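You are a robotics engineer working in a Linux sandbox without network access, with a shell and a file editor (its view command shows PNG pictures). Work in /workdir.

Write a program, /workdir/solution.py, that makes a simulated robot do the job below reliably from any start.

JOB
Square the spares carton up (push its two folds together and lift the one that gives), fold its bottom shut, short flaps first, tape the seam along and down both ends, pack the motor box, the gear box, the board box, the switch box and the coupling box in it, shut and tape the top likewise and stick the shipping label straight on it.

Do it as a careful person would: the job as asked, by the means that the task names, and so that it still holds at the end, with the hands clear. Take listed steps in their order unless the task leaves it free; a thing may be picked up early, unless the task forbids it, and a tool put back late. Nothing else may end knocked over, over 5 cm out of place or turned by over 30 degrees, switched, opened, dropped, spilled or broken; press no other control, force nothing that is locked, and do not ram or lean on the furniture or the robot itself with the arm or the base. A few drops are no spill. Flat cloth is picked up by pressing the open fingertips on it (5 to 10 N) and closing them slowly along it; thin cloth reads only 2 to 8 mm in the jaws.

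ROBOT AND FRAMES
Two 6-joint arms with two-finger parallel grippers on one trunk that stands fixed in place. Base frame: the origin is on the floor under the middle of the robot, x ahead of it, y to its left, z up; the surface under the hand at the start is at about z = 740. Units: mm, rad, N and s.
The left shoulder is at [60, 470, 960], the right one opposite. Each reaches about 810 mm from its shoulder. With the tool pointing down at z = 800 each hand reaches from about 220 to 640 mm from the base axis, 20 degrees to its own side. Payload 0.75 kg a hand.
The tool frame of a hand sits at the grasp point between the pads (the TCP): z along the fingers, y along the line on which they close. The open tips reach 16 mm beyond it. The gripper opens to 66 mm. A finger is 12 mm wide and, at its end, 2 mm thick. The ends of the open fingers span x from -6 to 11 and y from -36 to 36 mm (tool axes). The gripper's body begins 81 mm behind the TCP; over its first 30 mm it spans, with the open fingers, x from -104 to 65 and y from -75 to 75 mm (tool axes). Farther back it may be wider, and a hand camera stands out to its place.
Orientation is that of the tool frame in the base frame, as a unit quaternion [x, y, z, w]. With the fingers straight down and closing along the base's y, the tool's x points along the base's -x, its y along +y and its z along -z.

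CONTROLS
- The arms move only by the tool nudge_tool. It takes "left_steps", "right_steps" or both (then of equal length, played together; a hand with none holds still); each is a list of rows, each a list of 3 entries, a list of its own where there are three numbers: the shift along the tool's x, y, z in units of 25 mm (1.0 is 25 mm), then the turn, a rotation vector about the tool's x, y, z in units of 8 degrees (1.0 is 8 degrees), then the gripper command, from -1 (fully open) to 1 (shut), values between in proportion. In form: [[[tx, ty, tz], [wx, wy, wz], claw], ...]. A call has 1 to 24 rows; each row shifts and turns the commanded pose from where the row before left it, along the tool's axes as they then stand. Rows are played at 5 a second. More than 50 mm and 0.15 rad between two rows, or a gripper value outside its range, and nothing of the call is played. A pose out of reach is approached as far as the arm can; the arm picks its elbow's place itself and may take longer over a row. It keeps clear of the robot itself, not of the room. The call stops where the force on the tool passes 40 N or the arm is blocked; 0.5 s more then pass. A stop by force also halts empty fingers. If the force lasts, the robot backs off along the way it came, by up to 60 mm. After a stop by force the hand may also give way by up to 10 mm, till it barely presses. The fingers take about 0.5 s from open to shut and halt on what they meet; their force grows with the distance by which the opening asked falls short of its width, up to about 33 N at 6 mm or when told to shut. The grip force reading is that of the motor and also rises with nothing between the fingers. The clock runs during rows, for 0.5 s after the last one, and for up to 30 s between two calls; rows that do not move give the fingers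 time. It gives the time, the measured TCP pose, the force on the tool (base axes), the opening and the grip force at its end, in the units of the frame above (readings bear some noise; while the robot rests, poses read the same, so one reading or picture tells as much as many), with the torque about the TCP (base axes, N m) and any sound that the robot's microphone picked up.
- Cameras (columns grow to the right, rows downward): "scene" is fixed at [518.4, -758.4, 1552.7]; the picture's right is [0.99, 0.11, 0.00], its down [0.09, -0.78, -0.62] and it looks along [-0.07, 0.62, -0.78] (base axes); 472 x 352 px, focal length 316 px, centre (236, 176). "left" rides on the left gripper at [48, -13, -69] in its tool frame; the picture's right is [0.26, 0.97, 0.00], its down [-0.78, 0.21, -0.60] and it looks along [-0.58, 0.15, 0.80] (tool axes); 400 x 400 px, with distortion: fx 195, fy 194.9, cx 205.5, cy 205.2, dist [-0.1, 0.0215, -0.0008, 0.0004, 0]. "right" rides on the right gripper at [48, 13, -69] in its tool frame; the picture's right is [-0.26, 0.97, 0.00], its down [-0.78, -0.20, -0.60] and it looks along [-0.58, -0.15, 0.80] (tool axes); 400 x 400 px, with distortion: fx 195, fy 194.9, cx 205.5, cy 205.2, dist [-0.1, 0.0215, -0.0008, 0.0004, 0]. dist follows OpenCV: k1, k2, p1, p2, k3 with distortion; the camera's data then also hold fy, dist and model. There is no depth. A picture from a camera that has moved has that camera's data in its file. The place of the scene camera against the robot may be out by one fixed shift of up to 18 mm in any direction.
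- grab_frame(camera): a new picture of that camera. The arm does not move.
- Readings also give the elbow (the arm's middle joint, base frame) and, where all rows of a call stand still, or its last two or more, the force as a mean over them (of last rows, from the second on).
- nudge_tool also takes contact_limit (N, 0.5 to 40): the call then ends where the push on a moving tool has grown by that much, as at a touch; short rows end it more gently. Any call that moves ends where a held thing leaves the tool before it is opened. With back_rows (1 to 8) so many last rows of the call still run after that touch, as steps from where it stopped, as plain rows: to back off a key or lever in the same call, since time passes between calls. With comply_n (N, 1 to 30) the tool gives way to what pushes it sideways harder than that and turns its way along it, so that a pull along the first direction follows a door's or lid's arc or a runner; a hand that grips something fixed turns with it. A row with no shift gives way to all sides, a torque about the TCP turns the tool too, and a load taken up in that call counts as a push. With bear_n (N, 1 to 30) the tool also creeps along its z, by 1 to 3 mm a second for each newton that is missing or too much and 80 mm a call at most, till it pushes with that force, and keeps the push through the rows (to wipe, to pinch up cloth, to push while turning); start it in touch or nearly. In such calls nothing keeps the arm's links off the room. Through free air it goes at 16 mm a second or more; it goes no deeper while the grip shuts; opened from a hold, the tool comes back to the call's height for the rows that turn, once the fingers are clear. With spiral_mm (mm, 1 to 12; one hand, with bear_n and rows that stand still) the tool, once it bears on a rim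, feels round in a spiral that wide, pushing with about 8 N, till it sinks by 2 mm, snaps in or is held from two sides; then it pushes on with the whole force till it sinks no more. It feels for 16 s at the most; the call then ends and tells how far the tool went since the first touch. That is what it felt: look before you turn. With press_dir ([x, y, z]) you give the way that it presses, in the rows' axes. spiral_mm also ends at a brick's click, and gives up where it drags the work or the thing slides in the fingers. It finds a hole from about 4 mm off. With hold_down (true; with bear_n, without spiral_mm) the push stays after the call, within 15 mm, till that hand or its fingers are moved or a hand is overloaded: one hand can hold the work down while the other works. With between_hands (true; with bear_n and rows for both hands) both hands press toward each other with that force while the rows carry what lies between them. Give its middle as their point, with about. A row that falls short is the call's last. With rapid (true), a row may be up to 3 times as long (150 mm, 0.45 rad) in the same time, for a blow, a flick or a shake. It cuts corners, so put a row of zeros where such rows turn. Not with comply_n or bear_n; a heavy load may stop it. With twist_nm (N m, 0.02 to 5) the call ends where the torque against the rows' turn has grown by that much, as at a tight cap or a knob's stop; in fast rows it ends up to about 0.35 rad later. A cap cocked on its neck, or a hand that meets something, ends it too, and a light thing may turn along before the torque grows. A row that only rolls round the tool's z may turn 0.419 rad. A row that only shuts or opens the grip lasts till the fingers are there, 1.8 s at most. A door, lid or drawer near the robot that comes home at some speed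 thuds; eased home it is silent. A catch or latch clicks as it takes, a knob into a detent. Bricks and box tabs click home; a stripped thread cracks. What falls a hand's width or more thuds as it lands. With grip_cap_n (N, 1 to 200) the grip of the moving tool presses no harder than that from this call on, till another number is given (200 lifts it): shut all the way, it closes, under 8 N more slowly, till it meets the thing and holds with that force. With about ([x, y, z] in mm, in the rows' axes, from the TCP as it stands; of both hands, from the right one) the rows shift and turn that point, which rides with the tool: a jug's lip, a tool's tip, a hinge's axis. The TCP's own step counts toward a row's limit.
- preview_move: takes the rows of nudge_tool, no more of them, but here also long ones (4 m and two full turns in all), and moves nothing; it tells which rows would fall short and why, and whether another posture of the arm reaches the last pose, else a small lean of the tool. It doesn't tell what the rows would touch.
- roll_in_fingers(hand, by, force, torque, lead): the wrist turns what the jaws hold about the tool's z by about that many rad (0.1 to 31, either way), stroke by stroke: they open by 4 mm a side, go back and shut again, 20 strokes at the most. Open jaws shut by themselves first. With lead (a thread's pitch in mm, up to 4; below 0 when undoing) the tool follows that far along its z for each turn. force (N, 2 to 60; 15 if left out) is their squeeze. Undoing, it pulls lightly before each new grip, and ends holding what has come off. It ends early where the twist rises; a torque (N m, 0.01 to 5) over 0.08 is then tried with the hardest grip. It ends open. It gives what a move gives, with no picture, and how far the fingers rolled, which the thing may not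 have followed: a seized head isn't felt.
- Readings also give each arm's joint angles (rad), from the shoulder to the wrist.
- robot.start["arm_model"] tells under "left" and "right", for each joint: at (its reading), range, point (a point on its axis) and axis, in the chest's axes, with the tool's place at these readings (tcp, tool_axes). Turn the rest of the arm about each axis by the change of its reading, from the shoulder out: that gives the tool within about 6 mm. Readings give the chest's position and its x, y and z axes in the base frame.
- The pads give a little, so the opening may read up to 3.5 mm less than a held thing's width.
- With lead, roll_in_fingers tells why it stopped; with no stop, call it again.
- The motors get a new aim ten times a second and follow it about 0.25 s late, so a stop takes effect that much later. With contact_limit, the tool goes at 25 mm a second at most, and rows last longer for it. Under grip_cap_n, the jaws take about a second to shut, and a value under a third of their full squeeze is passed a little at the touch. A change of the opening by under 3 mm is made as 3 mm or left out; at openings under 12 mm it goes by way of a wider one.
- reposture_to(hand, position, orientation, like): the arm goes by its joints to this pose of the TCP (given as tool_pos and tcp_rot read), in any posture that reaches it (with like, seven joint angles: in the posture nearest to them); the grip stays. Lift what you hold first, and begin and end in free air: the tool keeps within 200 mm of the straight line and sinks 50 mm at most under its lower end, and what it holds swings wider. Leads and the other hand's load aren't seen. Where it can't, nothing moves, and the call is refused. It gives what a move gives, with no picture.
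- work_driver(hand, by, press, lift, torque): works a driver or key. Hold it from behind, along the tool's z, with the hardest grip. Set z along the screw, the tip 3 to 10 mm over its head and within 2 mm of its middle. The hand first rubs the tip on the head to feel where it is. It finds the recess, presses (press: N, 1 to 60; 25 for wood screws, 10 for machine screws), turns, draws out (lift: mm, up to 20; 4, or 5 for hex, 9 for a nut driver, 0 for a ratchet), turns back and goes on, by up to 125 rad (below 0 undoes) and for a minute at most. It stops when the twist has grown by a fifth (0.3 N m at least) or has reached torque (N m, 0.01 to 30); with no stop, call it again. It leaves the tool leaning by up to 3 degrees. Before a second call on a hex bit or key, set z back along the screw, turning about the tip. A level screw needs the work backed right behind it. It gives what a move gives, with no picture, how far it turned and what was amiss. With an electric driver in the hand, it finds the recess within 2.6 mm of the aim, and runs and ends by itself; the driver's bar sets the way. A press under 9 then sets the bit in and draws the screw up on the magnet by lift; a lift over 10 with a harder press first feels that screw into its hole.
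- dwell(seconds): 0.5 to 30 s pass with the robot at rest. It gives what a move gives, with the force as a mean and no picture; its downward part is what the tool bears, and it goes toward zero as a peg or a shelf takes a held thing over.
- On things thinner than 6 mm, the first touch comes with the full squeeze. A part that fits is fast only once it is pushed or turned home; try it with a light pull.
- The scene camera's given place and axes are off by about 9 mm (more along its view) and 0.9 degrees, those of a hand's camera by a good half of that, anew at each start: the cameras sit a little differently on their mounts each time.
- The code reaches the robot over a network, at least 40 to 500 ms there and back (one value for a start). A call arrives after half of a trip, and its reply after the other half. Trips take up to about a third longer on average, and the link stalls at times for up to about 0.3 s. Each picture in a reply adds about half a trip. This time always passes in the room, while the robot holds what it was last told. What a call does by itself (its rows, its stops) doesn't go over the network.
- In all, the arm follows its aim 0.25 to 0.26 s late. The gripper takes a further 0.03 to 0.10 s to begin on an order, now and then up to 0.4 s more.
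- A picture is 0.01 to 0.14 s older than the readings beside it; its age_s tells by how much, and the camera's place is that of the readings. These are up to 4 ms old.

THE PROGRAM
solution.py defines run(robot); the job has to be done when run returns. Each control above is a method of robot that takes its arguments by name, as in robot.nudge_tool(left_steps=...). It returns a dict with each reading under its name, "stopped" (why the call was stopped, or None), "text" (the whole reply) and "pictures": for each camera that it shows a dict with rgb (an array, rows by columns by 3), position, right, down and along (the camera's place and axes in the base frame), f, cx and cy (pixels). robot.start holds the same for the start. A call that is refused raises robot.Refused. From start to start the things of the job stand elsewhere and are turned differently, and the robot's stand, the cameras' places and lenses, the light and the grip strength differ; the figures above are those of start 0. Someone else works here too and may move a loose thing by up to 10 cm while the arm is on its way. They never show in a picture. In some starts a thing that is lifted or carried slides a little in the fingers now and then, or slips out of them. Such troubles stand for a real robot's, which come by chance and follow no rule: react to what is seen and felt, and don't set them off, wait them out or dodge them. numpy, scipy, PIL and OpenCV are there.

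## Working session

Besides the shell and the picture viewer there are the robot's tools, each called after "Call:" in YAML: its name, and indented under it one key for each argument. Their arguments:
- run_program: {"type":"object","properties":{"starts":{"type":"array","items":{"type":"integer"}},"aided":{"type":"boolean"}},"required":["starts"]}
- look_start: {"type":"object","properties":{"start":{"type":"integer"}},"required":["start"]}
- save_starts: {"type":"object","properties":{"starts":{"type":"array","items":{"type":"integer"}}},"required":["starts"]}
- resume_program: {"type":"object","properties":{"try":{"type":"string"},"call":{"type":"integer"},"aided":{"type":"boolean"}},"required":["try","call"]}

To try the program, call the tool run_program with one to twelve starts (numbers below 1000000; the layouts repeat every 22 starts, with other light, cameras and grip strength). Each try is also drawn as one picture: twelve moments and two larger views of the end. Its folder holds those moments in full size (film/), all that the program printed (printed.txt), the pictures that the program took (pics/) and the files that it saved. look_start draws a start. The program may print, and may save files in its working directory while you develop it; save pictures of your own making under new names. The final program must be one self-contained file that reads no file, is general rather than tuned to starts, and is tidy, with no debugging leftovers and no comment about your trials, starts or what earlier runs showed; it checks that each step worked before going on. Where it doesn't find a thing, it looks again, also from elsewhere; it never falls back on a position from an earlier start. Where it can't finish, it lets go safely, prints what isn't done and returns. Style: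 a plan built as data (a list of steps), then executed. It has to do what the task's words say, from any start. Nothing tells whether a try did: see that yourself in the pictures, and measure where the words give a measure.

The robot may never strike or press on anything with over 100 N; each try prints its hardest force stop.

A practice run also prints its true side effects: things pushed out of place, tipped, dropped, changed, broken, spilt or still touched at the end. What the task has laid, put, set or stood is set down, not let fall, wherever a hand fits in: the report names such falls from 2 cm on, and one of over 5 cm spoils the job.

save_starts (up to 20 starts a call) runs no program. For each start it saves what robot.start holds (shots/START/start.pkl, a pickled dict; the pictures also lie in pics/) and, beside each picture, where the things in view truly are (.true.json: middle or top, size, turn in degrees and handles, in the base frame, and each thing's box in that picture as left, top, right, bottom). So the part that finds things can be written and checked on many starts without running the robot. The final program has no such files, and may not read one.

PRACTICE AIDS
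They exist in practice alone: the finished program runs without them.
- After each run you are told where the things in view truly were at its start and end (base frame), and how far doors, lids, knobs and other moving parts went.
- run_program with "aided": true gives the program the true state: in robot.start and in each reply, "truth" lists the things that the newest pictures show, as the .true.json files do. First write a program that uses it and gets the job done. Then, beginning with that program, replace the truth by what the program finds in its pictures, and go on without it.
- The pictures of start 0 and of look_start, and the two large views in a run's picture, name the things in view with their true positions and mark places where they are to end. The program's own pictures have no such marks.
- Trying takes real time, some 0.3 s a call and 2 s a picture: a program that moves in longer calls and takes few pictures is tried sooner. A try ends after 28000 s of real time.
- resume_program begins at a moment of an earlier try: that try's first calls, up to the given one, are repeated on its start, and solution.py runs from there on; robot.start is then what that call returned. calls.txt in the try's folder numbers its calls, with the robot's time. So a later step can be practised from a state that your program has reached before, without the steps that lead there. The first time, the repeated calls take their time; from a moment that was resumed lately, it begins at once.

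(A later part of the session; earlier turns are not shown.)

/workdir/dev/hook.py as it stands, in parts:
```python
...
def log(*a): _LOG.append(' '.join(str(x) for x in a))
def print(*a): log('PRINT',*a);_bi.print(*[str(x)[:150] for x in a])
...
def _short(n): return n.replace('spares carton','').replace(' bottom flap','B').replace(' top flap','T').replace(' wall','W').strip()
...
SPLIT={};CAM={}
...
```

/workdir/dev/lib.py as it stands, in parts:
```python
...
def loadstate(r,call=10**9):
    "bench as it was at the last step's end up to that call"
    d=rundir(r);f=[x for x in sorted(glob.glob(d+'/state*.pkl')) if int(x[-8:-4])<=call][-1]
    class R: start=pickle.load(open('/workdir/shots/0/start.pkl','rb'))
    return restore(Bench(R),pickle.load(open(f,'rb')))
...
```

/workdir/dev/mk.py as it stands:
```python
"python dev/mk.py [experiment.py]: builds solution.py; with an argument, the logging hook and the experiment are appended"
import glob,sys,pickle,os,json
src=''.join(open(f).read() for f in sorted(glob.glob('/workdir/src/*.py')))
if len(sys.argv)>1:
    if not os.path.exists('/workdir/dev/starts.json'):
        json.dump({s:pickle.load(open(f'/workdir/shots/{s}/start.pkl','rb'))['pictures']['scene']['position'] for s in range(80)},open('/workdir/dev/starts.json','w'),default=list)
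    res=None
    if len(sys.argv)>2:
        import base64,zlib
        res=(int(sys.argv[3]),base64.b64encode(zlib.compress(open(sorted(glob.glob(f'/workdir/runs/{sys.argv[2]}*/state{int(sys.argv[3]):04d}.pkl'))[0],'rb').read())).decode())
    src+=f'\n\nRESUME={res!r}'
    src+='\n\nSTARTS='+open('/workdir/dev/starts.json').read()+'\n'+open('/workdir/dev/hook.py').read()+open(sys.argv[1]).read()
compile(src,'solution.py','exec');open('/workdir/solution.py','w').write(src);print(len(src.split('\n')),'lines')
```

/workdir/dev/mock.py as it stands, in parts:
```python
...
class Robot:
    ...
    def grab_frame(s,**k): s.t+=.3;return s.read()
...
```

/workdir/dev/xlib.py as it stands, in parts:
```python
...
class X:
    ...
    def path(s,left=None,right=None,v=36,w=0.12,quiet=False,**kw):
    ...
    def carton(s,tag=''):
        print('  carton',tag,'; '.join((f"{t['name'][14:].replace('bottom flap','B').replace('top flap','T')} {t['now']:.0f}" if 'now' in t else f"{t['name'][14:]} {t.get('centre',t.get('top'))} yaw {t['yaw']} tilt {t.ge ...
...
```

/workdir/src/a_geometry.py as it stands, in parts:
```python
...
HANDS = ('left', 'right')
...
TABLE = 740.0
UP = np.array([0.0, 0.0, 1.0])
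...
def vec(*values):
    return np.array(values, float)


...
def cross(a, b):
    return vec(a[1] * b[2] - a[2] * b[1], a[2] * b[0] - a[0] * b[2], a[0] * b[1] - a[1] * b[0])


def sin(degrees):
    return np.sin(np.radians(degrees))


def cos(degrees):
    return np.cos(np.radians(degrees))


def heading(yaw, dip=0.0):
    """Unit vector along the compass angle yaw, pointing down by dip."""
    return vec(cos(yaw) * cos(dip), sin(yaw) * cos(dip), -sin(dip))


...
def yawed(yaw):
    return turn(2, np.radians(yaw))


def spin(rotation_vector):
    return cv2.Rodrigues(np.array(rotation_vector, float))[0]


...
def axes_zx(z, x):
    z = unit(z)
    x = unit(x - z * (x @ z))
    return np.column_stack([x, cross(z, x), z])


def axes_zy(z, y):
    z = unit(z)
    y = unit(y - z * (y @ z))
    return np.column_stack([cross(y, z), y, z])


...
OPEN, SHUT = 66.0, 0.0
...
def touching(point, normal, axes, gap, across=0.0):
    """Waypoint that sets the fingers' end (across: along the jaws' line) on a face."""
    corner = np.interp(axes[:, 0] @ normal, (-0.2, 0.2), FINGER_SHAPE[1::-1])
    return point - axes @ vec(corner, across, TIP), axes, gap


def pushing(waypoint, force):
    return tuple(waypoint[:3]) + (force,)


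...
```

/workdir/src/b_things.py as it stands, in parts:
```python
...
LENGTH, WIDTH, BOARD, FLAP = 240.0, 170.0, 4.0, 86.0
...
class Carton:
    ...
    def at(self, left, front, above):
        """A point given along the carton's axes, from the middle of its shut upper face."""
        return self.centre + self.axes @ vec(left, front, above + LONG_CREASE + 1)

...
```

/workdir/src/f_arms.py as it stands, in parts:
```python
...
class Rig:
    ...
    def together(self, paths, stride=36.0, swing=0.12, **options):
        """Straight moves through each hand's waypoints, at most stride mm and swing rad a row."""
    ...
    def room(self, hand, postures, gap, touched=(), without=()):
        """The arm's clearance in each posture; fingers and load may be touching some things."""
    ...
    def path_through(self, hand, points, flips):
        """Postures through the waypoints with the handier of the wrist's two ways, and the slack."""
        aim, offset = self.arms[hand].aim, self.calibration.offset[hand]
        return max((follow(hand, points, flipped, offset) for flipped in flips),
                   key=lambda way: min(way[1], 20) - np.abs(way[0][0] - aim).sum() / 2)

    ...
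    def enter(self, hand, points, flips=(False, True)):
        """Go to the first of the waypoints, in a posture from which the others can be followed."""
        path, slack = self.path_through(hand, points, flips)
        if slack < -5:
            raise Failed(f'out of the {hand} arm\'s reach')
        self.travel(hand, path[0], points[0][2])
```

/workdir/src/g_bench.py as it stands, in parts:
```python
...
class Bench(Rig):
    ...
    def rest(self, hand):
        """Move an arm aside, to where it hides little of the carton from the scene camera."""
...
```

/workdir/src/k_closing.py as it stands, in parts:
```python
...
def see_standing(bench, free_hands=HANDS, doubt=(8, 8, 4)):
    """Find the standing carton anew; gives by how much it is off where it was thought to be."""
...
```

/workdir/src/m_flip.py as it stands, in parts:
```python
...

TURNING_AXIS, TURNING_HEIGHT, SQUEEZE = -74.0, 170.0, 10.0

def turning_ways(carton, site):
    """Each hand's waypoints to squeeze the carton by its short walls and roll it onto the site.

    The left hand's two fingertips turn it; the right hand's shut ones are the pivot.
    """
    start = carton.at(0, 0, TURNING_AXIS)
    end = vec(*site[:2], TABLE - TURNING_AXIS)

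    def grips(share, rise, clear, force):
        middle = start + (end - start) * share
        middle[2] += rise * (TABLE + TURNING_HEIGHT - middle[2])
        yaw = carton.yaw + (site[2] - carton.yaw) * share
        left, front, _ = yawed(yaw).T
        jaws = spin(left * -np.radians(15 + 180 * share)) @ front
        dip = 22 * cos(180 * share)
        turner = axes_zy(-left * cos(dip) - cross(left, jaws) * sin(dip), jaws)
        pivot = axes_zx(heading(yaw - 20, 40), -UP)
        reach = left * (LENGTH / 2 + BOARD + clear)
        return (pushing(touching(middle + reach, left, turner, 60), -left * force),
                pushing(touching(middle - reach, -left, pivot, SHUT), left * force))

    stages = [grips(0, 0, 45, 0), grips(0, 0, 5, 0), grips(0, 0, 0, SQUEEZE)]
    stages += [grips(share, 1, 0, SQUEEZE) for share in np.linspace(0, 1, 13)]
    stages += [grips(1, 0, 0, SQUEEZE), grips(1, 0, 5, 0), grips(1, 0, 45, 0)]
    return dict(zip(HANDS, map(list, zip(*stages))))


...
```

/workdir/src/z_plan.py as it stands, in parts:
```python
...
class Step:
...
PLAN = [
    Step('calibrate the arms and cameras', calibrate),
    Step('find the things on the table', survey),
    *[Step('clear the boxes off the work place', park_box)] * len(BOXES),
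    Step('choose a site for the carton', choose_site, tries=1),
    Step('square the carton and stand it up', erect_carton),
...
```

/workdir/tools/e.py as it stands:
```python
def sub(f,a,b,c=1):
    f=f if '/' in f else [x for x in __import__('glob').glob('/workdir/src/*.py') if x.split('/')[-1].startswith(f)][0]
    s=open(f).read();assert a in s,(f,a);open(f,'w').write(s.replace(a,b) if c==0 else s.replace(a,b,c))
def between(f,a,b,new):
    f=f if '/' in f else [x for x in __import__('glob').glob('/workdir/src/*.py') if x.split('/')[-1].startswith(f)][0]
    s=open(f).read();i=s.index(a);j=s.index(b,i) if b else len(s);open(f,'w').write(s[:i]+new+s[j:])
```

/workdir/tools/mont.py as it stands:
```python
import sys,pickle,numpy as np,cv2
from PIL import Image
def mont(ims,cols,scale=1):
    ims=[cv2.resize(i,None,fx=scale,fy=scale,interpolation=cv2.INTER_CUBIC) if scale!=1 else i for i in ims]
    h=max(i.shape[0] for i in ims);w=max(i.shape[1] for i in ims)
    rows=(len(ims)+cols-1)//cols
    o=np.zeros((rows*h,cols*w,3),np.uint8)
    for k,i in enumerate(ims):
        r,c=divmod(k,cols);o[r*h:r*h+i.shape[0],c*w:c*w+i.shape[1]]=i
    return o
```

```bash
cd /workdir
ls /tmp/all.pkl /tmp/t41.py; cat /tmp/t41.py; cat dev/lib.py | head -60; sed -n 160,175p src/i_boxes.py; cat src/h_prepare.py
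```

```text
/tmp/all.pkl
/tmp/t41.py
import sys;sys.path.insert(0,'/workdir/dev')
from lib import *
b=loadstate('093');c=b.carton;print(c,b.site,list(b.things))
for sense in(1,-1):
  W=turning_ways(c,b.site,sense)
  for h in HANDS:
   for f in (False,True):
    qq,s=b.path_through(h,W[h],(f,));r=b.room(h,qq,W[h][0][2],without=['arm','carton'])
    print(sense,h,f,'slack %.0f room %.0f at %d/%d'%(s,r.min(),r.argmin(),len(r)),qq[0].round(2).tolist(),qq[len(qq)//2].round(2).tolist(),qq[-1].round(2).tolist())
print(W['left'][0][1],W['right'][0][1])
"loads src/*.py into one namespace for offline tests"
import glob,sys,json,os,pickle,time
sys.path[:0]=['/workdir/tools']
for _f in sorted(glob.glob('/workdir/src/*.py')): exec(compile(open(_f).read(),_f,'exec'),globals())
from PIL import Image
from mont import mont
np.set_printoptions(precision=1,suppress=True,linewidth=200)
def loadpic(path):
    path=path.replace('.png','').replace('.json','');d=json.load(open(path+'.json'));d['rgb']=np.array(Image.open(path+'.png').convert('RGB'));return d
def oldview(path,cam):
    p=loadpic(path);return View({**p['read'],'pictures':{cam:p}},cam)
def save(ims,cols,name='a'): Image.fromarray(mont([np.clip(i if i.ndim==3 else np.dstack([i]*3),0,255).astype(np.uint8) for i in ims],cols)).save(f'/workdir/v/{name}.png')
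def show(view,pieces=(),s=1,col=(255,0,255),im=None):
    if im is None:
        im=view.rgb*(1-.35*(view.hidden>0))[...,None];im=cv2.resize(np.clip(im,0,255).astype(np.uint8),None,fx=s,fy=s,interpolation=cv2.INTER_CUBIC)
    for p in pieces: cv2.polylines(im,[cv2.convexHull(np.rint(((view.project(p)+.5)*s-.5)*16).astype(np.int32))],True,col,1,cv2.LINE_AA,4)
    return im
def chart(b,extra=(),s=2):
    "top view of a bench: robot at the bottom"
    im=np.dstack([b.clear*60,(b.depth>0)*70+b.clear*60,b.clear*90]).astype(np.uint8);im=cv2.resize(im,None,fx=s,fy=s,interpolation=cv2.INTER_NEAREST)
    px=lambda c:((c[:,:2]-GRID[0,0])/CELL*s)[:,::-1].astype(np.int32)
    for B,col in((b.loose(),(255,255,0)),(list(extra),(255,0,255))):
        for c in (corners(B) if B else []): cv2.polylines(im,[cv2.convexHull(px(c))],True,col,1)
    for h in HANDS: cv2.circle(im,tuple(map(int,px(SHOULDER[h][None])[0])),int(585/CELL*s),(255,255,255),1)
    return im[::-1,::-1][:,40*s:]
def rundir(r): return sorted(glob.glob(f'/workdir/runs/{r}*'))[-1] if not os.path.isdir(f'/workdir/runs/{r}') else f'/workdir/runs/{r}'
def restore(b,state):
    st=dict(state);b.truth=st.pop('truth',None)
    b.calibration.__dict__.update(st.pop('calibration'))
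    for h,a in st.pop('arms').items(): b.arms[h].__dict__.update(a)
    c=st.pop('carton');b.carton=c and Carton(**c);b.__dict__.update(st);return b
def loadstate(r,call=10**9):
    "bench as it was at the last step's end up to that call"
    d=rundir(r);f=[x for x in sorted(glob.glob(d+'/state*.pkl')) if int(x[-8:-4])<=call][-1]
    class R: start=pickle.load(open('/workdir/shots/0/start.pkl','rb'))
    return restore(Bench(R),pickle.load(open(f,'rb')))
def runviews(r,b,lo=0,hi=10**9):
    out=[];rd={}
    for n,x in readings(r).items():
        rd={**rd,**x}
        for cam,p in rd['pictures'].items():
            if lo<=n<=hi:
                v=b.calibration.place(View({**rd,'pictures':{cam:{**p,'rgb':cv2.imdecode(p['rgb'],1)}}},cam));v.n=n;out.append(v)
    return out
def readings(r):
    f=rundir(r)+'/readings.pkl';return pickle.load(open(f,'rb')) if os.path.exists(f) else {}
            carry_box(bench, hand, name, carry)
            if hand == 'left':
                bench.rest(hand)
                carry = plan_carry(bench, 'right', name, parking_places(bench, name))
                if not carry:
                    raise Failed(f'the right hand cannot take the {name} on')
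                carry_box(bench, 'right', name, carry)
            return
    if names:
        raise Failed('out of reach: ' + ', '.join(names))


# ------------------------------------------------------ steps: preparation

def varied_postures(bench, hand, target, count):
    """Postures that all show the target to the hand's camera, yet differ in every joint."""
    toward, choices = bearing(SHOULDER[hand] - target), []
    for attempt in range(3000):
        if len(choices) > 80:
            break
        yaw, dip, distance, roll = bench.random.uniform((-75, 35, 290, -2.2),
                                                        (75, 80, 480 + attempt / 10, 2.2))
        point = looking(hand, target + heading(toward + yaw, -dip) * distance, target, roll)
        path, slack = bench.path_through(hand, [point], [bench.random.random() < 0.4])
        if slack > 30 and bench.room(hand, path, OPEN).min() > 35:
            choices.append(path[0])
    if not choices:
        raise Failed(f'the {hand} camera cannot get near the carton')
    chosen = [bench.arms[hand].aim]
    for _ in range(count):
        def merit(q):
            differences = np.abs(np.array(chosen) - q) * vec(2, 1, 1, 1, 1.5, 0.8)
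            novelty = np.linalg.norm(differences[1:], axis=1).min(initial=1.8)
            return novelty - 0.5 * np.abs(q - chosen[-1]).max()
        chosen.append(max(choices, key=merit))
    return chosen[1:]


def calibrate(bench):
    """Learn the errors of the joints and cameras from several views of the flat carton."""
    for hand in HANDS:
        bench.rest(hand)
    try:
        flat = find_flat_carton([bench.look('scene')])
    except Failed:
        flat = find_flat_carton([bench.peek(vec(450, -330, TABLE), 350), bench.look('scene')])
        bench.rest('right')
    bench.put_carton(Carton.lying(*flat, FLAT_OPENING))
    views = []
    for hand in HANDS:
        for q in varied_postures(bench, hand, bench.carton.centre, 5):
            bench.travel(hand, q, OPEN)
            views.append(bench.look(hand))
        bench.rest(hand)
    views.append(bench.look('scene'))
    if norm((find_flat_carton(views[-1:]) - flat) * (1, 1, 3)) > 8:
        raise Failed('the carton was moved meanwhile')
    calibration = copy.copy(bench.calibration)
    flat = calibration.solve(views, flat)
    for hand, arm in bench.arms.items():
        arm.aim = arm.aim + calibration.offset[hand] - bench.calibration.offset[hand]
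    bench.calibration = calibration
    bench.put_carton(Carton.lying(*flat, FLAT_OPENING))


def survey(bench):
    """Find the table's edges, the tape gun, the label and the boxes."""
    y, views = bench.carton.centre[1], [bench.look('scene')]
    targets = {'right': [(450, y - 560), (520, y - 250)], 'left': [(560, y + 250), (480, 170)]}
    for spread in (0, 90):
        for hand, places in targets.items():
            for place in places:
                target = vec(*(place + bench.random.uniform(-spread, spread, 2)), TABLE)
                views.append(bench.peek(target, hand=hand))
            bench.rest(hand)
        missing = take_stock(bench, views)
        if not missing:
            del bench.things['unseen']
            return
    raise Failed('not found: ' + ', '.join(missing))


def take_stock(bench, views):
    """Enter what the views show into the bench; gives the names of what they do not show."""
    for name in ('gun', 'feeder', *BOXES):
        bench.things.pop(name, None)
    bare = top_view(views, 'table', 0)
    bench.depth = table_depth(bare)
    bench.things['leaflet'] = find_leaflet(views, bare, bench.depth)
    gun = find_gun(views, bench.depth > 0)
    if gun is not None:
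        bench.put_gun(gun)
        bench.gun_home = gun
    label = find_label(views, (bench.depth > 10) & ~cells_near(bench.loose(), 0))
    if label is not None:
        bench.put_label(label)
    for name in BOXES:
        bench.see_box(name, views, 0)
    bench.clear = (bench.depth > 0) & ((smooth(bare, 30) > 0.5) | cells_near(bench.loose(), 45))
    return [name for name in ('gun', 'feeder', *BOXES) if name not in bench.things]
```

```bash
cd /workdir; cat > /tmp/t51.py <<'E'
import sys;sys.path.insert(0,'/workdir/dev')
from lib import *
b=loadstate('093');c=b.carton;print(c.centre,c.yaw,b.site)
def ways(carton,site,axis=-80,height=180,r0=15,sense=-1,dipl=10,dipr=10,twist=10,xs=-1):
    start = carton.at(0, 0, axis)
    end = vec(*site[:2], TABLE - axis)
    def grips(share, rise, clear, force):
        middle = start + (end - start) * share
        middle[2] += rise * (TABLE + height - middle[2])
        yaw = carton.yaw + (site[2] - carton.yaw) * share
        left, front, _ = yawed(yaw).T
        jaws = spin(left * sense*np.radians(r0 + 180 * share)) @ front
        dip = dipl * cos(180 * share)
        turner = axes_zy(-left * cos(dip) - cross(left, jaws) * sin(dip), jaws)
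        pivot = axes_zx(heading(yaw - twist, dipr), xs*UP)
        reach = left * (LENGTH / 2 + BOARD + clear)
        return (pushing(touching(middle + reach, left, turner, 60), -left * force),
                pushing(touching(middle - reach, -left, pivot, SHUT), left * force))
    stages = [grips(0, 0, 30, 0), grips(0, 0, 5, 0), grips(0, 0, 0, SQUEEZE)]
    stages += [grips(share, 1, 0, SQUEEZE) for share in np.linspace(0, 1, 13)]
    stages += [grips(1, 0, 0, SQUEEZE), grips(1, 0, 5, 0), grips(1, 0, 30, 0)]
    return dict(zip(HANDS, map(list, zip(*stages))))
def rep(h,W,f):
    qq,s=b.path_through(h,W[h],(f,));r=b.room(h,qq,W[h][0][2],without=['arm','carton'])
    return '%s slack %.0f room %.0f at %d/%d'%(f,s,r.min(),r.argmin(),len(r)),qq[0].round(2).tolist()[3:],qq[len(qq)//2].round(2).tolist()[3:],qq[-1].round(2).tolist()[3:]
for sense,r0,dipl in itertools.product((1,-1),(-15,0,15),(8,)):
    W=ways(c,b.site,r0=r0,sense=sense,dipl=dipl)
    for f in(False,True): print(sense,r0,dipl,*rep('left',W,f))
for dipr,twist in itertools.product((5,10),(0,10,20)):
    W=ways(c,b.site,dipr=dipr,twist=twist)
    for f in(False,True): print(dipr,twist,*rep('right',W,f))
E
python /tmp/t51.py
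```

```text
[ 460.9 -202.   877.5] 124.99884417883737 [ 452.6 -194.1  119.6]
1 -15 8 False slack -15 room 14 at 2/36 [2.9, 0.89, 0.39] [3.04, 0.86, -1.38] [3.12, 0.95, -2.87]
1 -15 8 True slack -1063 room 14 at 2/36 [-0.24, -0.89, -2.75] [-0.1, -0.86, 1.77] [-0.03, -0.95, 0.28]
1 0 8 False slack -1094 room 11 at 1/36 [2.96, 0.88, 0.09] [3.04, 0.86, -1.64] [-3.1, 0.94, 3.12]
1 0 8 True slack -1063 room 11 at 1/36 [-0.18, -0.88, -3.05] [-0.1, -0.86, 1.5] [0.04, -0.94, -0.02]
1 15 8 False slack -1093 room 14 at 1/36 [3.03, 0.88, -0.2] [3.05, 0.85, -1.9] [-3.03, 0.95, 2.83]
1 15 8 True slack 13 room 14 at 1/36 [-0.11, -0.88, 2.94] [-0.1, -0.85, 1.24] [0.11, -0.95, -0.32]
-1 -15 8 False slack -1088 room 14 at 1/36 [3.03, 0.88, -0.2] [3.13, 0.86, 1.45] [-3.03, 0.95, 2.83]
-1 -15 8 True slack -1066 room 14 at 1/36 [-0.11, -0.88, 2.94] [-0.01, -0.86, -1.69] [0.11, -0.95, -0.32]
-1 0 8 False slack -1088 room 11 at 1/36 [2.96, 0.88, 0.09] [3.13, 0.86, 1.71] [-3.1, 0.94, 3.12]
-1 0 8 True slack -6 room 11 at 1/36 [-0.18, -0.88, -3.05] [-0.01, -0.86, -1.43] [0.04, -0.94, -0.02]
-1 15 8 False slack -1090 room 14 at 2/36 [2.9, 0.89, 0.39] [3.13, 0.85, 1.97] [3.12, 0.95, -2.87]
-1 15 8 True slack 53 room 14 at 2/36 [-0.24, -0.89, -2.75] [-0.02, -0.85, -1.17] [-0.03, -0.95, 0.28]
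5 0 False slack -66 room 26 at 21/24 [1.35, 2.21, -1.82] [1.25, 2.07, -2.04] [1.2, 2.05, -2.14]
5 0 True slack -78 room 26 at 21/24 [-1.79, -2.21, 1.32] [-1.89, -2.07, 1.1] [-1.94, -2.05, 1.0]
5 10 False slack -21 room 21 at 23/24 [1.27, 2.02, -2.05] [1.27, 1.91, -2.14] [1.22, 1.88, -2.27]
5 10 True slack -39 room 21 at 23/24 [-1.88, -2.02, 1.09] [-1.87, -1.91, 1.0] [-1.92, -1.88, 0.87]
5 20 False slack 11 room 21 at 23/24 [1.28, 1.84, -2.2] [1.33, 1.75, -2.23] [1.29, 1.73, -2.37]
5 20 True slack -3 room 21 at 23/24 [-1.86, -1.84, 0.94] [-1.81, -1.75, 0.91] [-1.85, -1.73, 0.77]
10 0 False slack -61 room 29 at 1/24 [1.26, 2.19, -1.85] [1.18, 2.04, -2.05] [1.12, 2.0, -2.17]
10 0 True slack -74 room 29 at 1/24 [-1.88, -2.19, 1.29] [-1.96, -2.04, 1.09] [-2.02, -2.0, 0.97]
10 10 False slack -11 room 33 at 21/24 [1.18, 1.97, -2.08] [1.2, 1.87, -2.14] [1.16, 1.82, -2.28]
10 10 True slack -30 room 33 at 21/24 [-1.96, -1.97, 1.06] [-1.94, -1.87, 1.0] [-1.98, -1.82, 0.86]
10 20 False slack 20 room 33 at 21/24 [1.21, 1.79, -2.2] [1.26, 1.71, -2.21] [1.24, 1.67, -2.36]
10 20 True slack 7 room 33 at 23/24 [-1.93, -1.79, 0.94] [-1.88, -1.71, 0.93] [-1.9, -1.67, 0.78]
```

```bash
cd /workdir; python - <<'E'
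import sys;sys.path.insert(0,'/workdir/tools')
from e import *
sub('m_flip','TURNING_AXIS, TURNING_HEIGHT, SQUEEZE = -74.0, 170.0, 10.0','TURNING_AXIS, TURNING_HEIGHT, SQUEEZE = -78.0, 180.0, 13.0')
sub('m_flip','dip = 22 * cos(180 * share)','dip = 8 * cos(180 * share)')
sub('m_flip','heading(yaw - 20, 40)','heading(yaw - 20, 10)')
sub('m_flip','grips(0, 0, 45, 0)','grips(0, 0, 30, 0)')
sub('m_flip','grips(1, 0, 45, 0)','grips(1, 0, 30, 0)')
E
cat > dev/x10.py <<'E'
def back_off(b): pass
def hs(b):
    x=b.robot.grab_frame(camera='scene');T={_short(t['name']):t for t in x['truth'] if 'spares' in t['name']}
    log('    snap',_N[0],{k:T[k]['centre'] for k in('','leftW','rightW','backW','leftB','rightB') if k in T},T.get('',{}).get('tilt'))
def pts(c,dl,dr,tw,clear,force,rise):
    left,front,_=c.axes.T;jaws=spin(left*-np.radians(15))@front
    t=axes_zy(-left*cos(dl)-cross(left,jaws)*sin(dl),jaws);p=axes_zx(heading(c.yaw-tw,dr),-UP)
    return {'left':[pushing(touching(c.at(124+clear,0,-72)+UP*rise,left,t,60),-left*force)],'right':[pushing(touching(c.at(-124-clear,0,-72)+UP*rise,-left,p,SHUT),left*force)]}
def t(b):
    b.rest('right');see_standing(b)
    for h,w in turning_ways(b.carton,b.site).items(): b.enter(h,w)
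    see_standing(b,());c=b.carton
    for dl,dr,tw,f in((8,10,20,6),(8,10,34,8),(8,22,20,8),(16,10,20,8),(8,32,12,8)):
        log('TRIAL',dl,dr,tw,f)
        try:
            b.together(pts(c,dl,dr,tw,8,0,0),12,.1);b.together(pts(c,dl,dr,tw,0,f,0),6);b.together(pts(c,dl,dr,tw,0,f,14),7);hs(b)
            b.together(pts(c,dl,dr,tw,0,f,0),7);b.together(pts(c,dl,dr,tw,8,0,0),8)
        except Failed as e: log('FAILED',e)
    b.together(pts(c,8,10,20,30,0,0),12,.1)
    SPLIT.update(go=2)
PLAN[:]=[Step('t',t,tries=1),Step('f',turn_carton_over,tries=1)]
E
python dev/mk.py dev/x10.py 093 358
```

```text
2511 lines
```

Call:
resume_program:
  try: "093_start0"
  call: 358
  aided: true

```text
start 0: the program ran to its end; ended at 750 s after 77 calls; force stops 0; side effects: none; picture: runs/097_start0/film.png
truly, at the start (base frame, mm): spares carton middle [420.0, -255.0, 742.0], turned -71.0 degrees; motor box middle [376.0, -40.0, 763.0], turned -94.0 degrees; spares carton inside top [378.0, -269.0, 828.0], turned -71.0 degrees; gear box middle [441.0, 102.0, 756.0], turned 21.0 degrees; board box middle [501.0, -26.0, 751.0], turned -78.0 degrees; switch box middle [379.0, 196.0, 753.0], turned 48.0 degrees; coupling box middle [593.0, -156.0, 755.0], turned 106.0 degrees; shipping label middle [557.0, 163.0, 815.0], turned -75.0 degrees; spares carton left bottom flap middle [323.0, -251.0, 749.0], turned to 0.0 degrees (shut 90.0, open 0.0); spares carton left wall middle [408.0, -221.0, 749.0], turned to 2.0 degrees (shut 90.0, open 0.0); spares carton front bottom flap middle [331.0, -286.0, 742.0], turned to 0.0 degrees (shut 90.0, open 0.0); spares carton left top flap middle [493.0, -192.0, 749.0], turned to 0.0 degrees (shut 90.0, open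 0.0); spares carton front top flap middle [508.0, -223.0, 742.0], turned to 0.0 degrees (shut 90.0, open 0.0); spares carton back bottom flap middle [388.0, -446.0, 752.0], turned to 0.0 degrees (shut 90.0, open 0.0); spares carton back wall middle [476.0, -415.0, 752.0], turned to 178.0 degrees (shut 90.0, open 0.0); label feeder middle [582.0, 169.0, 777.0], turned -75.0 degrees
truly, at the end (base frame, mm): spares carton middle [526.0, -151.0, 792.0], turned -63.0 degrees; motor box middle [370.0, -794.0, 763.0], turned 134.0 degrees; spares carton inside top [448.0, -190.0, 748.0], turned -63.0 degrees; gear box middle [479.0, -904.0, 756.0], turned -46.0 degrees; board box middle [369.0, -915.0, 751.0], turned -145.0 degrees; switch box middle [642.0, -774.0, 753.0], turned -28.0 degrees; coupling box middle [492.0, -776.0, 755.0], turned 145.0 degrees; shipping label middle [557.0, 163.0, 815.0], turned -75.0 degrees; spares carton right top flap middle [505.0, -302.0, 883.0], turned to 0.0 degrees (shut 90.0, open 0.0); spares carton back top flap middle [374.0, -235.0, 887.0], turned to 0.5 degrees (shut 90.0, open 0.0); red tape gun middle [524.0, -642.0, 769.0], turned 14.0 degrees; spares carton right wall middle [504.0, -302.0, 793.0], turned to 87.7 degrees (shut 90.0, open 0.0)
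truly, parts that move: spares carton left bottom flap turns from 90 (shut) to 0 (open) degrees: 0 at the start, 0 to 89.7 on the way, 89.7 at the end; spares carton left wall turns from 90 (shut) to 0 (open) degrees: 2 at the start, 2 to 87.7 on the way, 87.7 at the end; spares carton front bottom flap turns from 90 (shut) to 0 (open) degrees: 0 at the start, 0 to 90.1 on the way, 89.9 at the end; spares carton left top flap turns from 90 (shut) to 0 (open) degrees: 0 at the start, -1 to 0 on the way, -1 at the end; spares carton front top flap turns from 90 (shut) to 0 (open) degrees: 0 at the start, 0 to 1.7 on the way, 1.3 at the end; spares carton back bottom flap turns from 90 (shut) to 0 (open) degrees: 0 at the start, 0 to 90.2 on the way, 89.8 at the end; spares carton back wall turns from 90 (shut) to 0 (open) degrees: 178 at the start, 92.3 to 178 on the way, 92.3 at the end; spares carton right wall turns from 90 (shut) to 0 (open) degrees: 87.7 at the start, 87.7 to 87.8 on the way, 87.7 at the end
done
```

```bash
cd /workdir; dev/p 097 200 | grep -v "^#.* t:2"
```

```text
/workdir/runs/097_start0
START -1
resumed; lags [array([-1.5,  1.7, -3.7]), array([ 1.3, -1.2, -1.2])]
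== t () call 358 t621
  #360 see [ 460.9 -202.   125.    90. ] -> [ 461.2 -201.3  125.1   90. ] front [ 390.1 -251.4  877.5] | truth  [385, -250, 876] y-55.0 t90; backB 90; frontB 90; rightB 90; rightW 88
  #365 see [ 461.2 -201.3  125.1   90. ] -> [ 462.  -203.3  125.4   89.9] front [ 391.1 -253.7  877.5] | truth  [385, -250, 876] y-55.0 t90; backB 90; frontB 90; rightB 90; rightW 88
TRIAL 8 10 20 6
    snap 369 {'': [385.0, -253.0, 888.0], 'rightW': [528.0, -306.0, 891.0], 'rightB': [504.0, -269.0, 937.0]} 90
TRIAL 8 10 34 8
    snap 375 {'': [384.0, -256.0, 888.0], 'rightW': [527.0, -307.0, 892.0], 'rightB': [502.0, -269.0, 938.0]} 90
TRIAL 8 22 20 8
    snap 381 {'': [390.0, -255.0, 881.0], 'rightW': [536.0, -299.0, 876.0], 'rightB': [511.0, -266.0, 925.0]} 90
TRIAL 16 10 20 8
    snap 387 {'': [388.0, -255.0, 888.0], 'rightW': [532.0, -303.0, 892.0], 'rightB': [507.0, -266.0, 938.0]} 90
TRIAL 8 32 12 8
    snap 393 {'': [389.0, -256.0, 880.0], 'rightW': [534.0, -302.0, 877.0], 'rightB': [510.0, -268.0, 925.0]} 90
   cpu 1 site [ 452.6 -194.1  119.6]
MARK 396
== f () call 396 t677
  #401 see [ 462.  -203.3  125.4   90. ] -> [ 463.  -200.6  127.6   90. ] front [ 394.1 -253.7  877.5] | truth  [390, -253, 876] y-52.0 t90; backB 90; frontB 90; rightB 90; rightW 88
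#405 t698 settle:1170 turn_carton_over:2257 | l lag(0,2,-3) r1 g59.9 F(0,0,0) est(2,-2,0) rd13
#407 t704 settle:1170 turn_carton_over:2257 | r lag(-1,-1,0) r0 g0.0 F(0,0,0) est(0,1,-1) rd20
  #408 see [ 463.  -200.6  127.6   90. ] -> [ 464.  -202.6  128.    89.9] front [ 395.4 -256.1  877.5] | truth  [390, -253, 876] y-52.0 t90; backB 90; frontB 90; rightB 90; rightW 88
#409 t706 go:2263 | l lag(1,2,2) r1 g59.9 F(0,0,0) est(2,-4,-1) rd11 | r lag(-2,2,2) r0 g0.0 F(0,0,0) est(0,0,0) rd19
    snap 410:  [390, -253, 876] y-52.0 t90; backB 90; frontB 90; rightB 90; rightW 88
#411 t709 go:2263 | l lag(-3,1,2) r1 g60.2 F(8,-10,0) est(7,-7,0) rd31 | r lag(-1,-1,4) r0 g0.0 F(-8,10,0) est(-7,11,-1) rd28
    snap 412:  [388, -257, 878] y-51.0 t90; backB 90; frontB 90; frontT 2; rightB 90; rightW 88
#413 t712 go:2263 | l lag(-3,1,-5) r1 g60.2 F(8,-10,0) est(7,-7,0) rd11 | r lag(-3,-1,2) r1 g0.0 F(-8,10,0) est(-7,11,-1) rd22
    snap 414:  [386, -257, 941] y-52.0 t90; backB 90; frontB 90; rightB 90; rightW 88
#415 t715 go:2263 | l lag(-3,0,-1) r1 g60.2 F(8,-10,0) est(11,-13,0) rd12 | r lag(-3,-2,3) r1 g0.0 F(-8,10,0) est(-6,12,-2) rd25
    snap 416: backB 90; backW 92; frontB 90; rightB 90; rightW 88
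#417 t718 go:2263 | l lag(1,2,-2) r1 g60.2 F(7,-11,0) est(9,-13,1) rd12 | r lag(-4,-3,2) r1 g0.0 F(-7,11,0) est(-6,13,-2) rd27
    snap 418: backB 90; backW 92; frontB 90; rightB 90; rightW 88
#419 t721 go:2263 | l lag(0,2,-1) r0 g60.2 F(7,-11,0) est(8,-11,0) rd9 | r lag(-4,-2,0) r1 g0.0 F(-7,11,0) est(-5,13,-2) rd27
    snap 420: backB 90; backW 92; frontB 90; rightB 90; rightW 88
#421 t724 go:2263 | l lag(2,3,3) r1 g60.2 F(7,-11,0) est(8,-12,0) rd8 | r lag(-5,-3,0) r1 g0.0 F(-7,11,0) est(-5,13,-1) rd26
    snap 422: backB 90; backW 92; rightW 88
#423 t727 go:2263 | l lag(1,3,1) r1 g60.2 F(7,-11,0) est(9,-14,-1) rd9 | r lag(-3,-2,1) r1 g0.0 F(-7,11,0) est(-5,13,-1) rd26
    snap 424:  [505, -166, 856] y-61.0 t60; backW 92; leftW 88; rightW 88
#425 t730 go:2263 | l lag(1,3,-3) r1 g60.2 F(6,-11,0) est(7,-12,1) rd8 | r lag(-5,-1,2) r1 g0.0 F(-6,11,0) est(-5,13,-2) rd25
    snap 426:  [526, -155, 894] y-64.0 t90; backB 90; backW 92; leftB 90; leftW 88; rightW 88
#427 t734 go:2263 | l lag(-1,2,3) r1 g60.2 F(6,-11,0) est(8,-13,-1) rd25 | r lag(-4,-2,2) r1 g0.0 F(-6,11,0) est(-4,13,-2) rd13
    snap 428:  [526, -154, 796] y-64.0 t90; backB 90; backW 92; frontB 90; leftB 90; leftW 88; rightW 88
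#429 t738 go:2263 | l lag(0,1,1) r1 g59.9 F(0,0,0) est(-1,3,1) rd12 | r lag(-2,1,1) r0 g0.0 F(0,0,0) est(-2,0,0) rd13
    snap 430:  [526, -151, 792] y-63.0 t90; backB 90; backW 92; frontB 90; leftB 90; leftW 88; rightW 88
  #435 see [ 452.6 -194.1  119.6   90. ] -> [ 451.  -191.1  117.    90. ] front [ 373.5 -230.5  791.5] | truth  [526, -151, 792] y-63.0 t90; rightW 88
   cpu 1 site [ 452.6 -194.1  119.6]
MARK 435
PRINT done
```

```bash
cd /workdir
cat src/c_vision.py; sed -n 1,160p src/e_survey.py
```

```text
# ------------------------------------------------------------------ vision

class View:
    """A picture freed of lens distortion, with its camera's pose and its colour measures."""

    def __init__(self, reply, camera, shrink=1):
        picture, self.camera = reply['pictures'][camera], camera
        self.joints = {hand: joints(reply, hand) for hand in HANDS}
        self.gaps = {hand: reply[f'{hand}_finger_gap'] for hand in HANDS}
        rgb = picture['rgb'].astype(np.float32)
        self.focal, self.middle = picture['f'], vec(picture['cx'], picture['cy']) - 0.5
        self.hidden = np.zeros(rgb.shape[:2], np.uint8)
        if picture.get('dist') is not None:
            lens = np.array([[self.focal, 0, self.middle[0]], [0, picture['fy'], self.middle[1]],
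                             [0, 0, 1]])
            half = 240 // shrink
            self.focal, self.middle = self.focal / shrink, vec(half, half)
            ideal = np.array([[self.focal, 0, half], [0, self.focal, half], [0, 0, 1.0]])
            maps = cv2.initUndistortRectifyMap(lens, vec(*picture['dist']), None, ideal,
                                               (2 * half, 2 * half), cv2.CV_32FC1)
            rgb = cv2.remap(cv2.blur(rgb, (2 * shrink - 1,) * 2), *maps, cv2.INTER_LINEAR)
            self.hidden = cv2.remap(self.hidden, *maps, cv2.INTER_LINEAR, borderValue=255)
        axes = np.column_stack([picture['right'], picture['down'], picture['along']])
        self.pose = vec(*picture['position']), Rotation.from_matrix(axes).as_matrix()
        self.rgb, self.border, self.colours = rgb, self.hidden.copy(), {}
        red, green, blue = np.moveaxis(cv2.GaussianBlur(rgb, (0, 0), 0.6) + 6, 2, 0)
        self.red, self.blue, self.light = np.log(red / green), np.log(blue / green), green

    def project(self, points):
        local = (points - self.pose[0]) @ self.pose[1]
        pixels = self.middle + self.focal * local[..., :2] / np.maximum(local[..., 2:], 1)
        return np.clip(pixels, -5000, 5000)

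    def sample(self, image, pixels, outside=0.0):
        return map_coordinates(image, [pixels[..., 1], pixels[..., 0]], float, 1, cval=outside)

    def stencil(self, pieces):
        """The window that convex pieces, given by their corners, show in, and their mask in it."""
        pixels = self.project(np.vstack(pieces))
        size = self.hidden.shape[::-1]
        low = np.clip(pixels.min(0), 0, np.subtract(size, 1)).astype(int)
        high = np.clip(pixels.max(0) + 2, low + 1, size).astype(int)
        mask = np.zeros((high - low)[::-1], np.uint8)
        pixels, first = np.rint((pixels - low) * 16).astype(np.int32), 0
        for piece in pieces:
            cv2.fillConvexPoly(mask, cv2.convexHull(pixels[first:first + len(piece)]), 1, shift=4)
            first += len(piece)
        return np.s_[low[1]:high[1], low[0]:high[0]], mask

    def draw(self, pieces):
        picture = np.zeros_like(self.hidden)
        window, mask = self.stencil(pieces)
        picture[window] = mask
        return picture

    def hide_balls(self, balls, margin):
        depths = (balls[:, :3] - self.pose[0]) @ self.pose[1][:, 2]
        for pixel, depth, radius in zip(self.project(balls[:, :3]), depths, balls[:, 3] + margin):
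            if depth > radius:
                size = radius * np.hypot(self.focal, norm(pixel - self.middle)) / depth
                cv2.circle(self.hidden, (int(pixel[0]), int(pixel[1])), int(size + 1), 255, -1)

    def hide_pieces(self, pieces, margin):
        self.hidden |= 255 * cv2.dilate(self.draw(pieces), np.ones((2 * margin + 1,) * 2))

    def colour(self, name):
        """How much each pixel has the named colour, from 0 to 1."""
        if name not in self.colours:
            self.colours[name] = self.measure(name)
        return self.colours[name]

    def measure(self, name):
        red, blue = self.red, self.blue
        if name == 'brown':
            return ramp(red - blue, 0.14, 0.3) * ramp(red, -0.02, 0.08) * ramp(blue, -0.04, -0.14)
        if name == 'card':
            return self.colour('brown') * ramp(red - blue, 1.0, 0.85)
        if name == 'tape':
            return ramp(red - blue, 0.75, 0.9) * ramp(red, 0.2, 0.3) * ramp(blue, -0.3, -0.4)
        if name == 'yellow':
            return ramp(blue, -0.15, -0.3) * ramp(red, -0.12, -0.04) * ramp(red + blue / 3, 0.07, 0)
        if name == 'red':
            return ramp(red, 0.16, 0.32) * ramp(red + 2 * blue, -0.05, 0.1)
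        teal = (red < -0.18) & (np.abs(blue - 0.02) < 0.14) & (self.hidden == 0)
        tint, level = (np.median(blue[teal]), np.median(self.light[teal])) if teal.any() else (0, 150)
        if name == 'table':
            return ramp(red, -0.08, -0.17) * ramp(np.abs(blue - tint), 0.15, 0.08)
        if name == 'blue':
            return ramp(blue - tint, 0.08, 0.17) * ramp(blue - red, 0.2, 0.35)
        if name == 'green':
            return ramp(blue - tint, -0.07, -0.15) * ramp(red, -0.1, -0.2)
        if name == 'dark':
            return ramp(self.light / level, 0.75, 0.55) * ramp(np.hypot(red, blue), 0.35, 0.25)
        plain = ramp(np.hypot(red, blue), 0.22, 0.12)
        if name == 'pale':
            return plain * ramp(self.light / level, 0.4, 0.55)
        return plain * ramp(self.light / level, 0.85, 1.1)


@dataclass
class Sight:
    """A view with the evidence, pixel by pixel, for a thing and for its surroundings."""
    view: View
    inside: np.ndarray
    outside: np.ndarray

    @classmethod
    def of(cls, view, colour):
        inside = view.colour(colour)
        return cls(view, inside, 1 - inside)

    def __post_init__(self):
        self.evidence = ((self.inside - self.outside) * (self.view.hidden == 0)).astype(np.float32)

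    def cover(self, pieces):
        """Pixels of the thing that the pieces cover, less those of its surroundings."""
        window, mask = self.view.stencil(pieces)
        return float((self.evidence[window] * mask).sum())

    def outline(self, pieces):
        """Points on the silhouette, as weights of the pieces' corners, and their normals."""
        view, first, weights, normals = self.view, 0, [], []
        pixels = view.project(np.vstack(pieces))
        for piece in pieces:
            flat = pixels[first:first + len(piece)].astype(np.float32)
            hull = cv2.convexHull(flat, returnPoints=False)[:, 0] + first
            first += len(piece)
            for i, j in zip(hull, np.roll(hull, -1)):
                edge = pixels[j] - pixels[i]
                count = int(min(norm(edge) / 3 + 0.5, 150))
                if count:
                    rows = np.zeros((count, len(pixels)))
                    rows[:, j] = (np.arange(count) + 0.5) / count
                    rows[:, i] = 1 - rows[:, j]
                    weights.append(rows)
                    normals.append(np.tile(unit([edge[1], -edge[0]]), (count, 1)))
        if not weights:
            return np.zeros((0, len(pixels))), np.zeros((0, 2))
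        weights, normals = np.vstack(weights), np.vstack(normals)
        points = weights @ pixels
        free = view.sample(view.draw(pieces), points + 2 * normals, 1) < 0.1
        for step in (-3, 3):
            free &= view.sample(view.hidden, points + step * normals, 1) == 0
        return weights[free], normals[free]

    def trace(self, pieces, reach):
        """Outline points with the picture's edge within reach pixels, and the count of all."""
        view = self.view
        weights, normals = self.outline(pieces)
        points = weights @ view.project(np.vstack(pieces))
        steps = np.arange(-reach - 3, reach + 3.1, 0.5)
        lines = points[:, None] + steps[:, None] * normals[:, None]
        seen = view.sample(view.hidden, lines, 1) == 0
        inside, outside = (uniform_filter1d(view.sample(image, lines) * seen, 5)
                           for image in (self.inside, self.outside))
        merit = np.minimum(inside[:, 2:-10], outside[:, 10:-2])
        merit = np.minimum(merit, 0.8) + 0.2 * (inside[:, 4:-8] + outside[:, 8:-4])
        best = (merit - 0.3 * np.abs(steps[6:-6]) / reach).argmax(1)
        found = merit[np.arange(len(best)), best] > 0.7
        points = (points + steps[6 + best][:, None] * normals)[found]
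        weights, normals, total = weights[found], normals[found], len(found)
        lines = points[:, None] + np.arange(-3, 3.1, 0.5)[:, None] * normals[:, None]
        colours = np.stack([view.sample(view.rgb[..., c], lines) for c in range(3)], -1)
        colours -= 0.85 * colours.mean(-1, keepdims=True)
        inner, outer = colours[:, :2].mean(1), colours[:, -2:].mean(1)
        contrast = (inner - outer) / (((inner - outer) ** 2).sum(1, keepdims=True) + 1)
        share = np.einsum('nsc,nc->ns', colours[:, 2:-2] - outer[:, None], contrast)
        offsets = np.clip(share, 0, 1).sum(1) * 0.5 - 2.25
        return weights, normals, (points * normals).sum(1) + offsets, total


@dataclass
class Match:
    """Fitted values, with their information matrix and the outline points that agree."""
    values: np.ndarray
    information: np.ndarray
    agreeing: int
    total: int

    def good(self, share, count):
        return self.agreeing >= max(count, share * self.total)


def search(shape, guess, spread, sights, rounds=12, crowd=48):
    """Values near guess at which shape(values) covers most of the thing and least else."""
    random = np.random.default_rng(0)
    mean, scatter = np.zeros(len(guess)), np.eye(len(guess))
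    for _ in range(rounds):
        tries = random.multivariate_normal(mean, scatter, crowd)
        shapes = [shape(guess + z * spread) for z in tries]
        merit = [sum(sight.cover(pieces) for sight in sights) - 2 * z @ z
                 for pieces, z in zip(shapes, tries)]
        best = tries[np.argsort(merit)[-crowd // 6:]]
        scatter = 0.3 * scatter + 0.7 * (best - mean).T @ (best - mean) / len(best)
        mean = best.mean(0)
    return guess + mean * spread


def fit(shape, guess, spread, sights, reaches=(8, 4, 3, 2)):
    """Move the silhouette of shape(values) onto the edges in the pictures."""
    guess, spread = vec(*guess), vec(*spread)
    z = np.zeros(len(guess))
    for reach in reaches:
        traces = [sight.trace(shape(guess + z * spread), reach) for sight in sights]

        def errors(at):
            points = np.vstack(shape(guess + at * spread))
            return np.concatenate([(weights @ sight.view.project(points) * normals).sum(1) - aims
                                   for sight, (weights, normals, aims, _) in zip(sights, traces)])

        for scale in (reach, reach / 2, reach / 4, reach / 5):
            error = errors(z)
            slope = np.column_stack([(errors(z + dz) - error) * 1e3
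                                     for dz in np.eye(len(z)) / 1e3])
            trusted = slope.T / (1 + (error / scale) ** 2)
            z = z - np.linalg.solve(trusted @ slope + np.eye(len(z)), trusted @ error + z)
    return Match(guess + z * spread, trusted @ slope / np.outer(spread, spread),
                 int((np.abs(errors(z)) < 1.2).sum()), sum(trace[3] for trace in traces))


def locate(shape, guess, spread, sights):
    rough = search(shape, vec(*guess), vec(*spread), sights)
    return fit(shape, rough, spread, sights)


# ------------------------------------------------------------------ survey

CELL = 5.0
GRID = np.stack(np.meshgrid(np.arange(150, 900, CELL), np.arange(-1200, 700, CELL),
                            indexing='ij'), axis=-1)


def top_view(views, colour, height):
    """Map of how much a colour is seen at each GRID cell, at a height over the table."""
    total, weight = np.zeros(GRID.shape[:2]), np.full(GRID.shape[:2], 0.02)
    for view in views:
        rays = vec(*GRID[0, 0], TABLE + height) - view.pose[0]
        lens = np.array([[view.focal, 0, view.middle[0]], [0, view.focal, view.middle[1]],
                         [0, 0, 1]])
        warp = lens @ view.pose[1].T @ np.column_stack([(0, CELL, 0), (CELL, 0, 0), rays])
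        shown, seen = (cv2.warpPerspective(image.astype(np.float32), warp, GRID.shape[1::-1],
                                           flags=cv2.INTER_LINEAR | cv2.WARP_INVERSE_MAP)
                       for image in (view.hidden == 0, view.colour(colour)))
        x, y = GRID[:, :1, 0] - view.pose[0][0], GRID[:1, :, 1] - view.pose[0][1]
        distance = np.sqrt(x * x + y * y + rays[2] ** 2)
        ahead = view.pose[1][0, 2] * x + view.pose[1][1, 2] * y + view.pose[1][2, 2] * rays[2] > 0
        trust = np.maximum(-rays[2] / distance - 0.25, 0) * 500 / distance * (shown > 0.99) * ahead
        total += trust * seen
        weight += trust
    return total / weight


def smooth(chart, width):
    return cv2.GaussianBlur(chart, (0, 0), width / CELL / 3)


def peak(chart):
    index = np.unravel_index(chart.argmax(), chart.shape)
    return GRID[index], chart[index]


def cells_near(blocks, distance):
    """Mask of the cells within a distance of the blocks' footprints."""
    mask = np.ones(GRID.shape[:2], np.uint8)
    for points in corners(blocks):
        cells = np.rint((points[:, :2] - GRID[0, 0]) / CELL).astype(np.int32)
        cv2.fillConvexPoly(mask, cv2.convexHull(cells[:, ::-1].copy()), 0)
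    return cv2.distanceTransform(mask, cv2.DIST_L2, 5) * CELL <= distance


def cell_value(chart, points):
    index = (np.asarray(points)[..., :2] - GRID[0, 0]) / CELL
    return map_coordinates(chart, np.moveaxis(np.atleast_2d(index), -1, 0), float, 1)


def largest_patch(mask):
    _, labels, stats, _ = cv2.connectedComponentsWithStats(mask.astype(np.uint8))
    return labels == 1 + stats[1:, cv2.CC_STAT_AREA].argmax() if mask.any() else mask


def table_depth(bare):
    """How far each cell lies inside the table's edge (below 0: outside it)."""
    patch = cv2.morphologyEx((bare > 0.55).astype(np.uint8), cv2.MORPH_OPEN, np.ones((8, 8)))
    if patch.sum() * CELL ** 2 < 1e5:
        raise Failed('the table is not in view')
    top = np.zeros(patch.shape, np.uint8)
    cv2.fillConvexPoly(top, cv2.convexHull(cv2.findNonZero(patch)), 1)
    return (cv2.distanceTransform(top, cv2.DIST_L2, 5)
            - cv2.distanceTransform(1 - top, cv2.DIST_L2, 5)) * CELL


def best_views(views, point, count):
    """The views that show a point unhidden, from nearest and from most steeply above."""
    def merit(view):
        ray = view.pose[0] - point
        around = view.project(point + 35 * np.array([heading(a) for a in range(0, 360, 45)]))
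        shown = (view.sample(view.hidden, around, 1) == 0).mean()
        return shown ** 3 * view.focal * ray[2] / (ray @ ray)
    return [view for view in sorted(views, key=merit, reverse=True)[:count] if merit(view) > 0.03]


def find_flat_carton(views):
    patch = largest_patch((top_view(views, 'card', 10) > 0.5) & (GRID[..., 0] < 720))
    if patch.sum() * CELL ** 2 < 2e4:
        raise Failed('no flat carton in view')
    guess = np.r_[GRID[patch].mean(0) + (0, WIDTH / 2), 90]
    match = locate(flat_carton, guess, (45, 45, 18), [Sight.of(view, 'card') for view in views])
    if not match.good(0.4, 40):
        raise Failed('the flat carton does not show clearly')
    return match.values


def find_gun(views, allowed):
    """The lying tape gun's x, y and yaw, or None."""
    red = top_view(views, 'red', 50) * allowed
    ring = smooth(top_view(views, 'tape', 50), 130)
    hub, strength = peak(smooth(red, 60) * ring)
    views = best_views(views, vec(*hub, TABLE + 50), 2)
    if strength < 0.03 or not views:
        return None
    yaw = max(range(0, 360, 5), key=lambda a: cell_value(
        red, [hub - heading(a + 10)[:2] * r for r in range(80, 190, 10)]).sum())
    guess = np.r_[hub - (yawed(yaw) @ ROLL)[:2], yaw]
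    match = locate(lambda v: gun_red_parts(gun_lying(*v)), guess, (10, 10, 6),
                   [Sight.of(view, 'red') for view in views])
    return match.values if match.good(0.5, 30) else None


def find_label(views, allowed):
    """The label's x, y and yaw on its feeder, or None."""
    dark = top_view(views, 'dark', 65) * allowed
    centre, strength = peak(smooth(top_view(views, 'white', FEEDER_SIZE[2]) * allowed, 70)
                            * smooth(dark, 150))
    views = best_views(views, vec(*centre, TABLE + FEEDER_SIZE[2]), 2)
    if strength < 0.03 or not views:
        return None
    match = locate(lambda v: [corners(label_block(*v))], np.r_[centre, 0], (10, 10, 20),
                   [Sight.of(view, 'white') for view in views])
    return match.values if match.good(0.5, 25) else None


def find_leaflet(views, bare, depth):
    """A block round the leaflet that stands at the back of the table, in a list."""
    white = (smooth(top_view(views, 'white', 0), 90) > 0.3) & (bare < 0.15)
    white &= (GRID[..., 0] > 550) & (depth > 100).any(0)
    patch = largest_patch(cv2.morphologyEx(white.astype(np.uint8), cv2.MORPH_OPEN, np.ones((9, 9))))
    if patch.sum() * CELL ** 2 < 1.5e4:
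        return []
    centre, size, angle = cv2.minAreaRect(GRID[patch].astype(np.float32))
    return [box_block(size + (270,), *centre, angle)]


def box_sight(view, colour):
    other = np.max([view.colour(name) for name in ('table', 'card', 'blue', 'yellow', 'green', 'red')
                    if name != colour], axis=0)
    inside = np.maximum(view.colour(colour), view.colour('pale') * (1 - other))
    inside = cv2.morphologyEx(inside, cv2.MORPH_CLOSE, np.ones((5, 5)))
    return Sight(view, inside, 1 - inside)


def find_box(name, views, allowed, any_way_up=False):
    """A box's block, or None."""
    colour, size = BOXES[name]
    chart = top_view(views, colour, size[2] * 0.8)
    chart = smooth(chart * allowed, 40) - 0.7 * smooth(chart, 150)
    chart *= ramp(smooth(top_view(views, 'table', size[2] / 2), 25), 0.7, 0.1)
    chart *= ramp(smooth(top_view(views, 'table', 0), 200), 0, 0.35)
    sizes = [size] + any_way_up * [(size[0], size[2], size[1]), (size[1], size[2], size[0])]
    for _ in range(5):
        centre, strength = peak(chart)
        near = best_views(views, vec(*centre, TABLE + size[2]), 2)
        if strength < 0.12 or not near:
            return None
        sights, found = [box_sight(view, colour) for view in near], []
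        for s in sizes:
            match = locate(lambda v: [corners(box_block(s, *v))], np.r_[centre, 0], (9, 9, 60),
                           sights)
            if match.good(0.55, 18):
                found.append((match.agreeing / match.total, box_block(s, *match.values)))
        if found:
            return max(found, key=lambda f: f[0])[1]
        chart[np.linalg.norm(GRID - centre, axis=2) < 45] = 0
    return None
```

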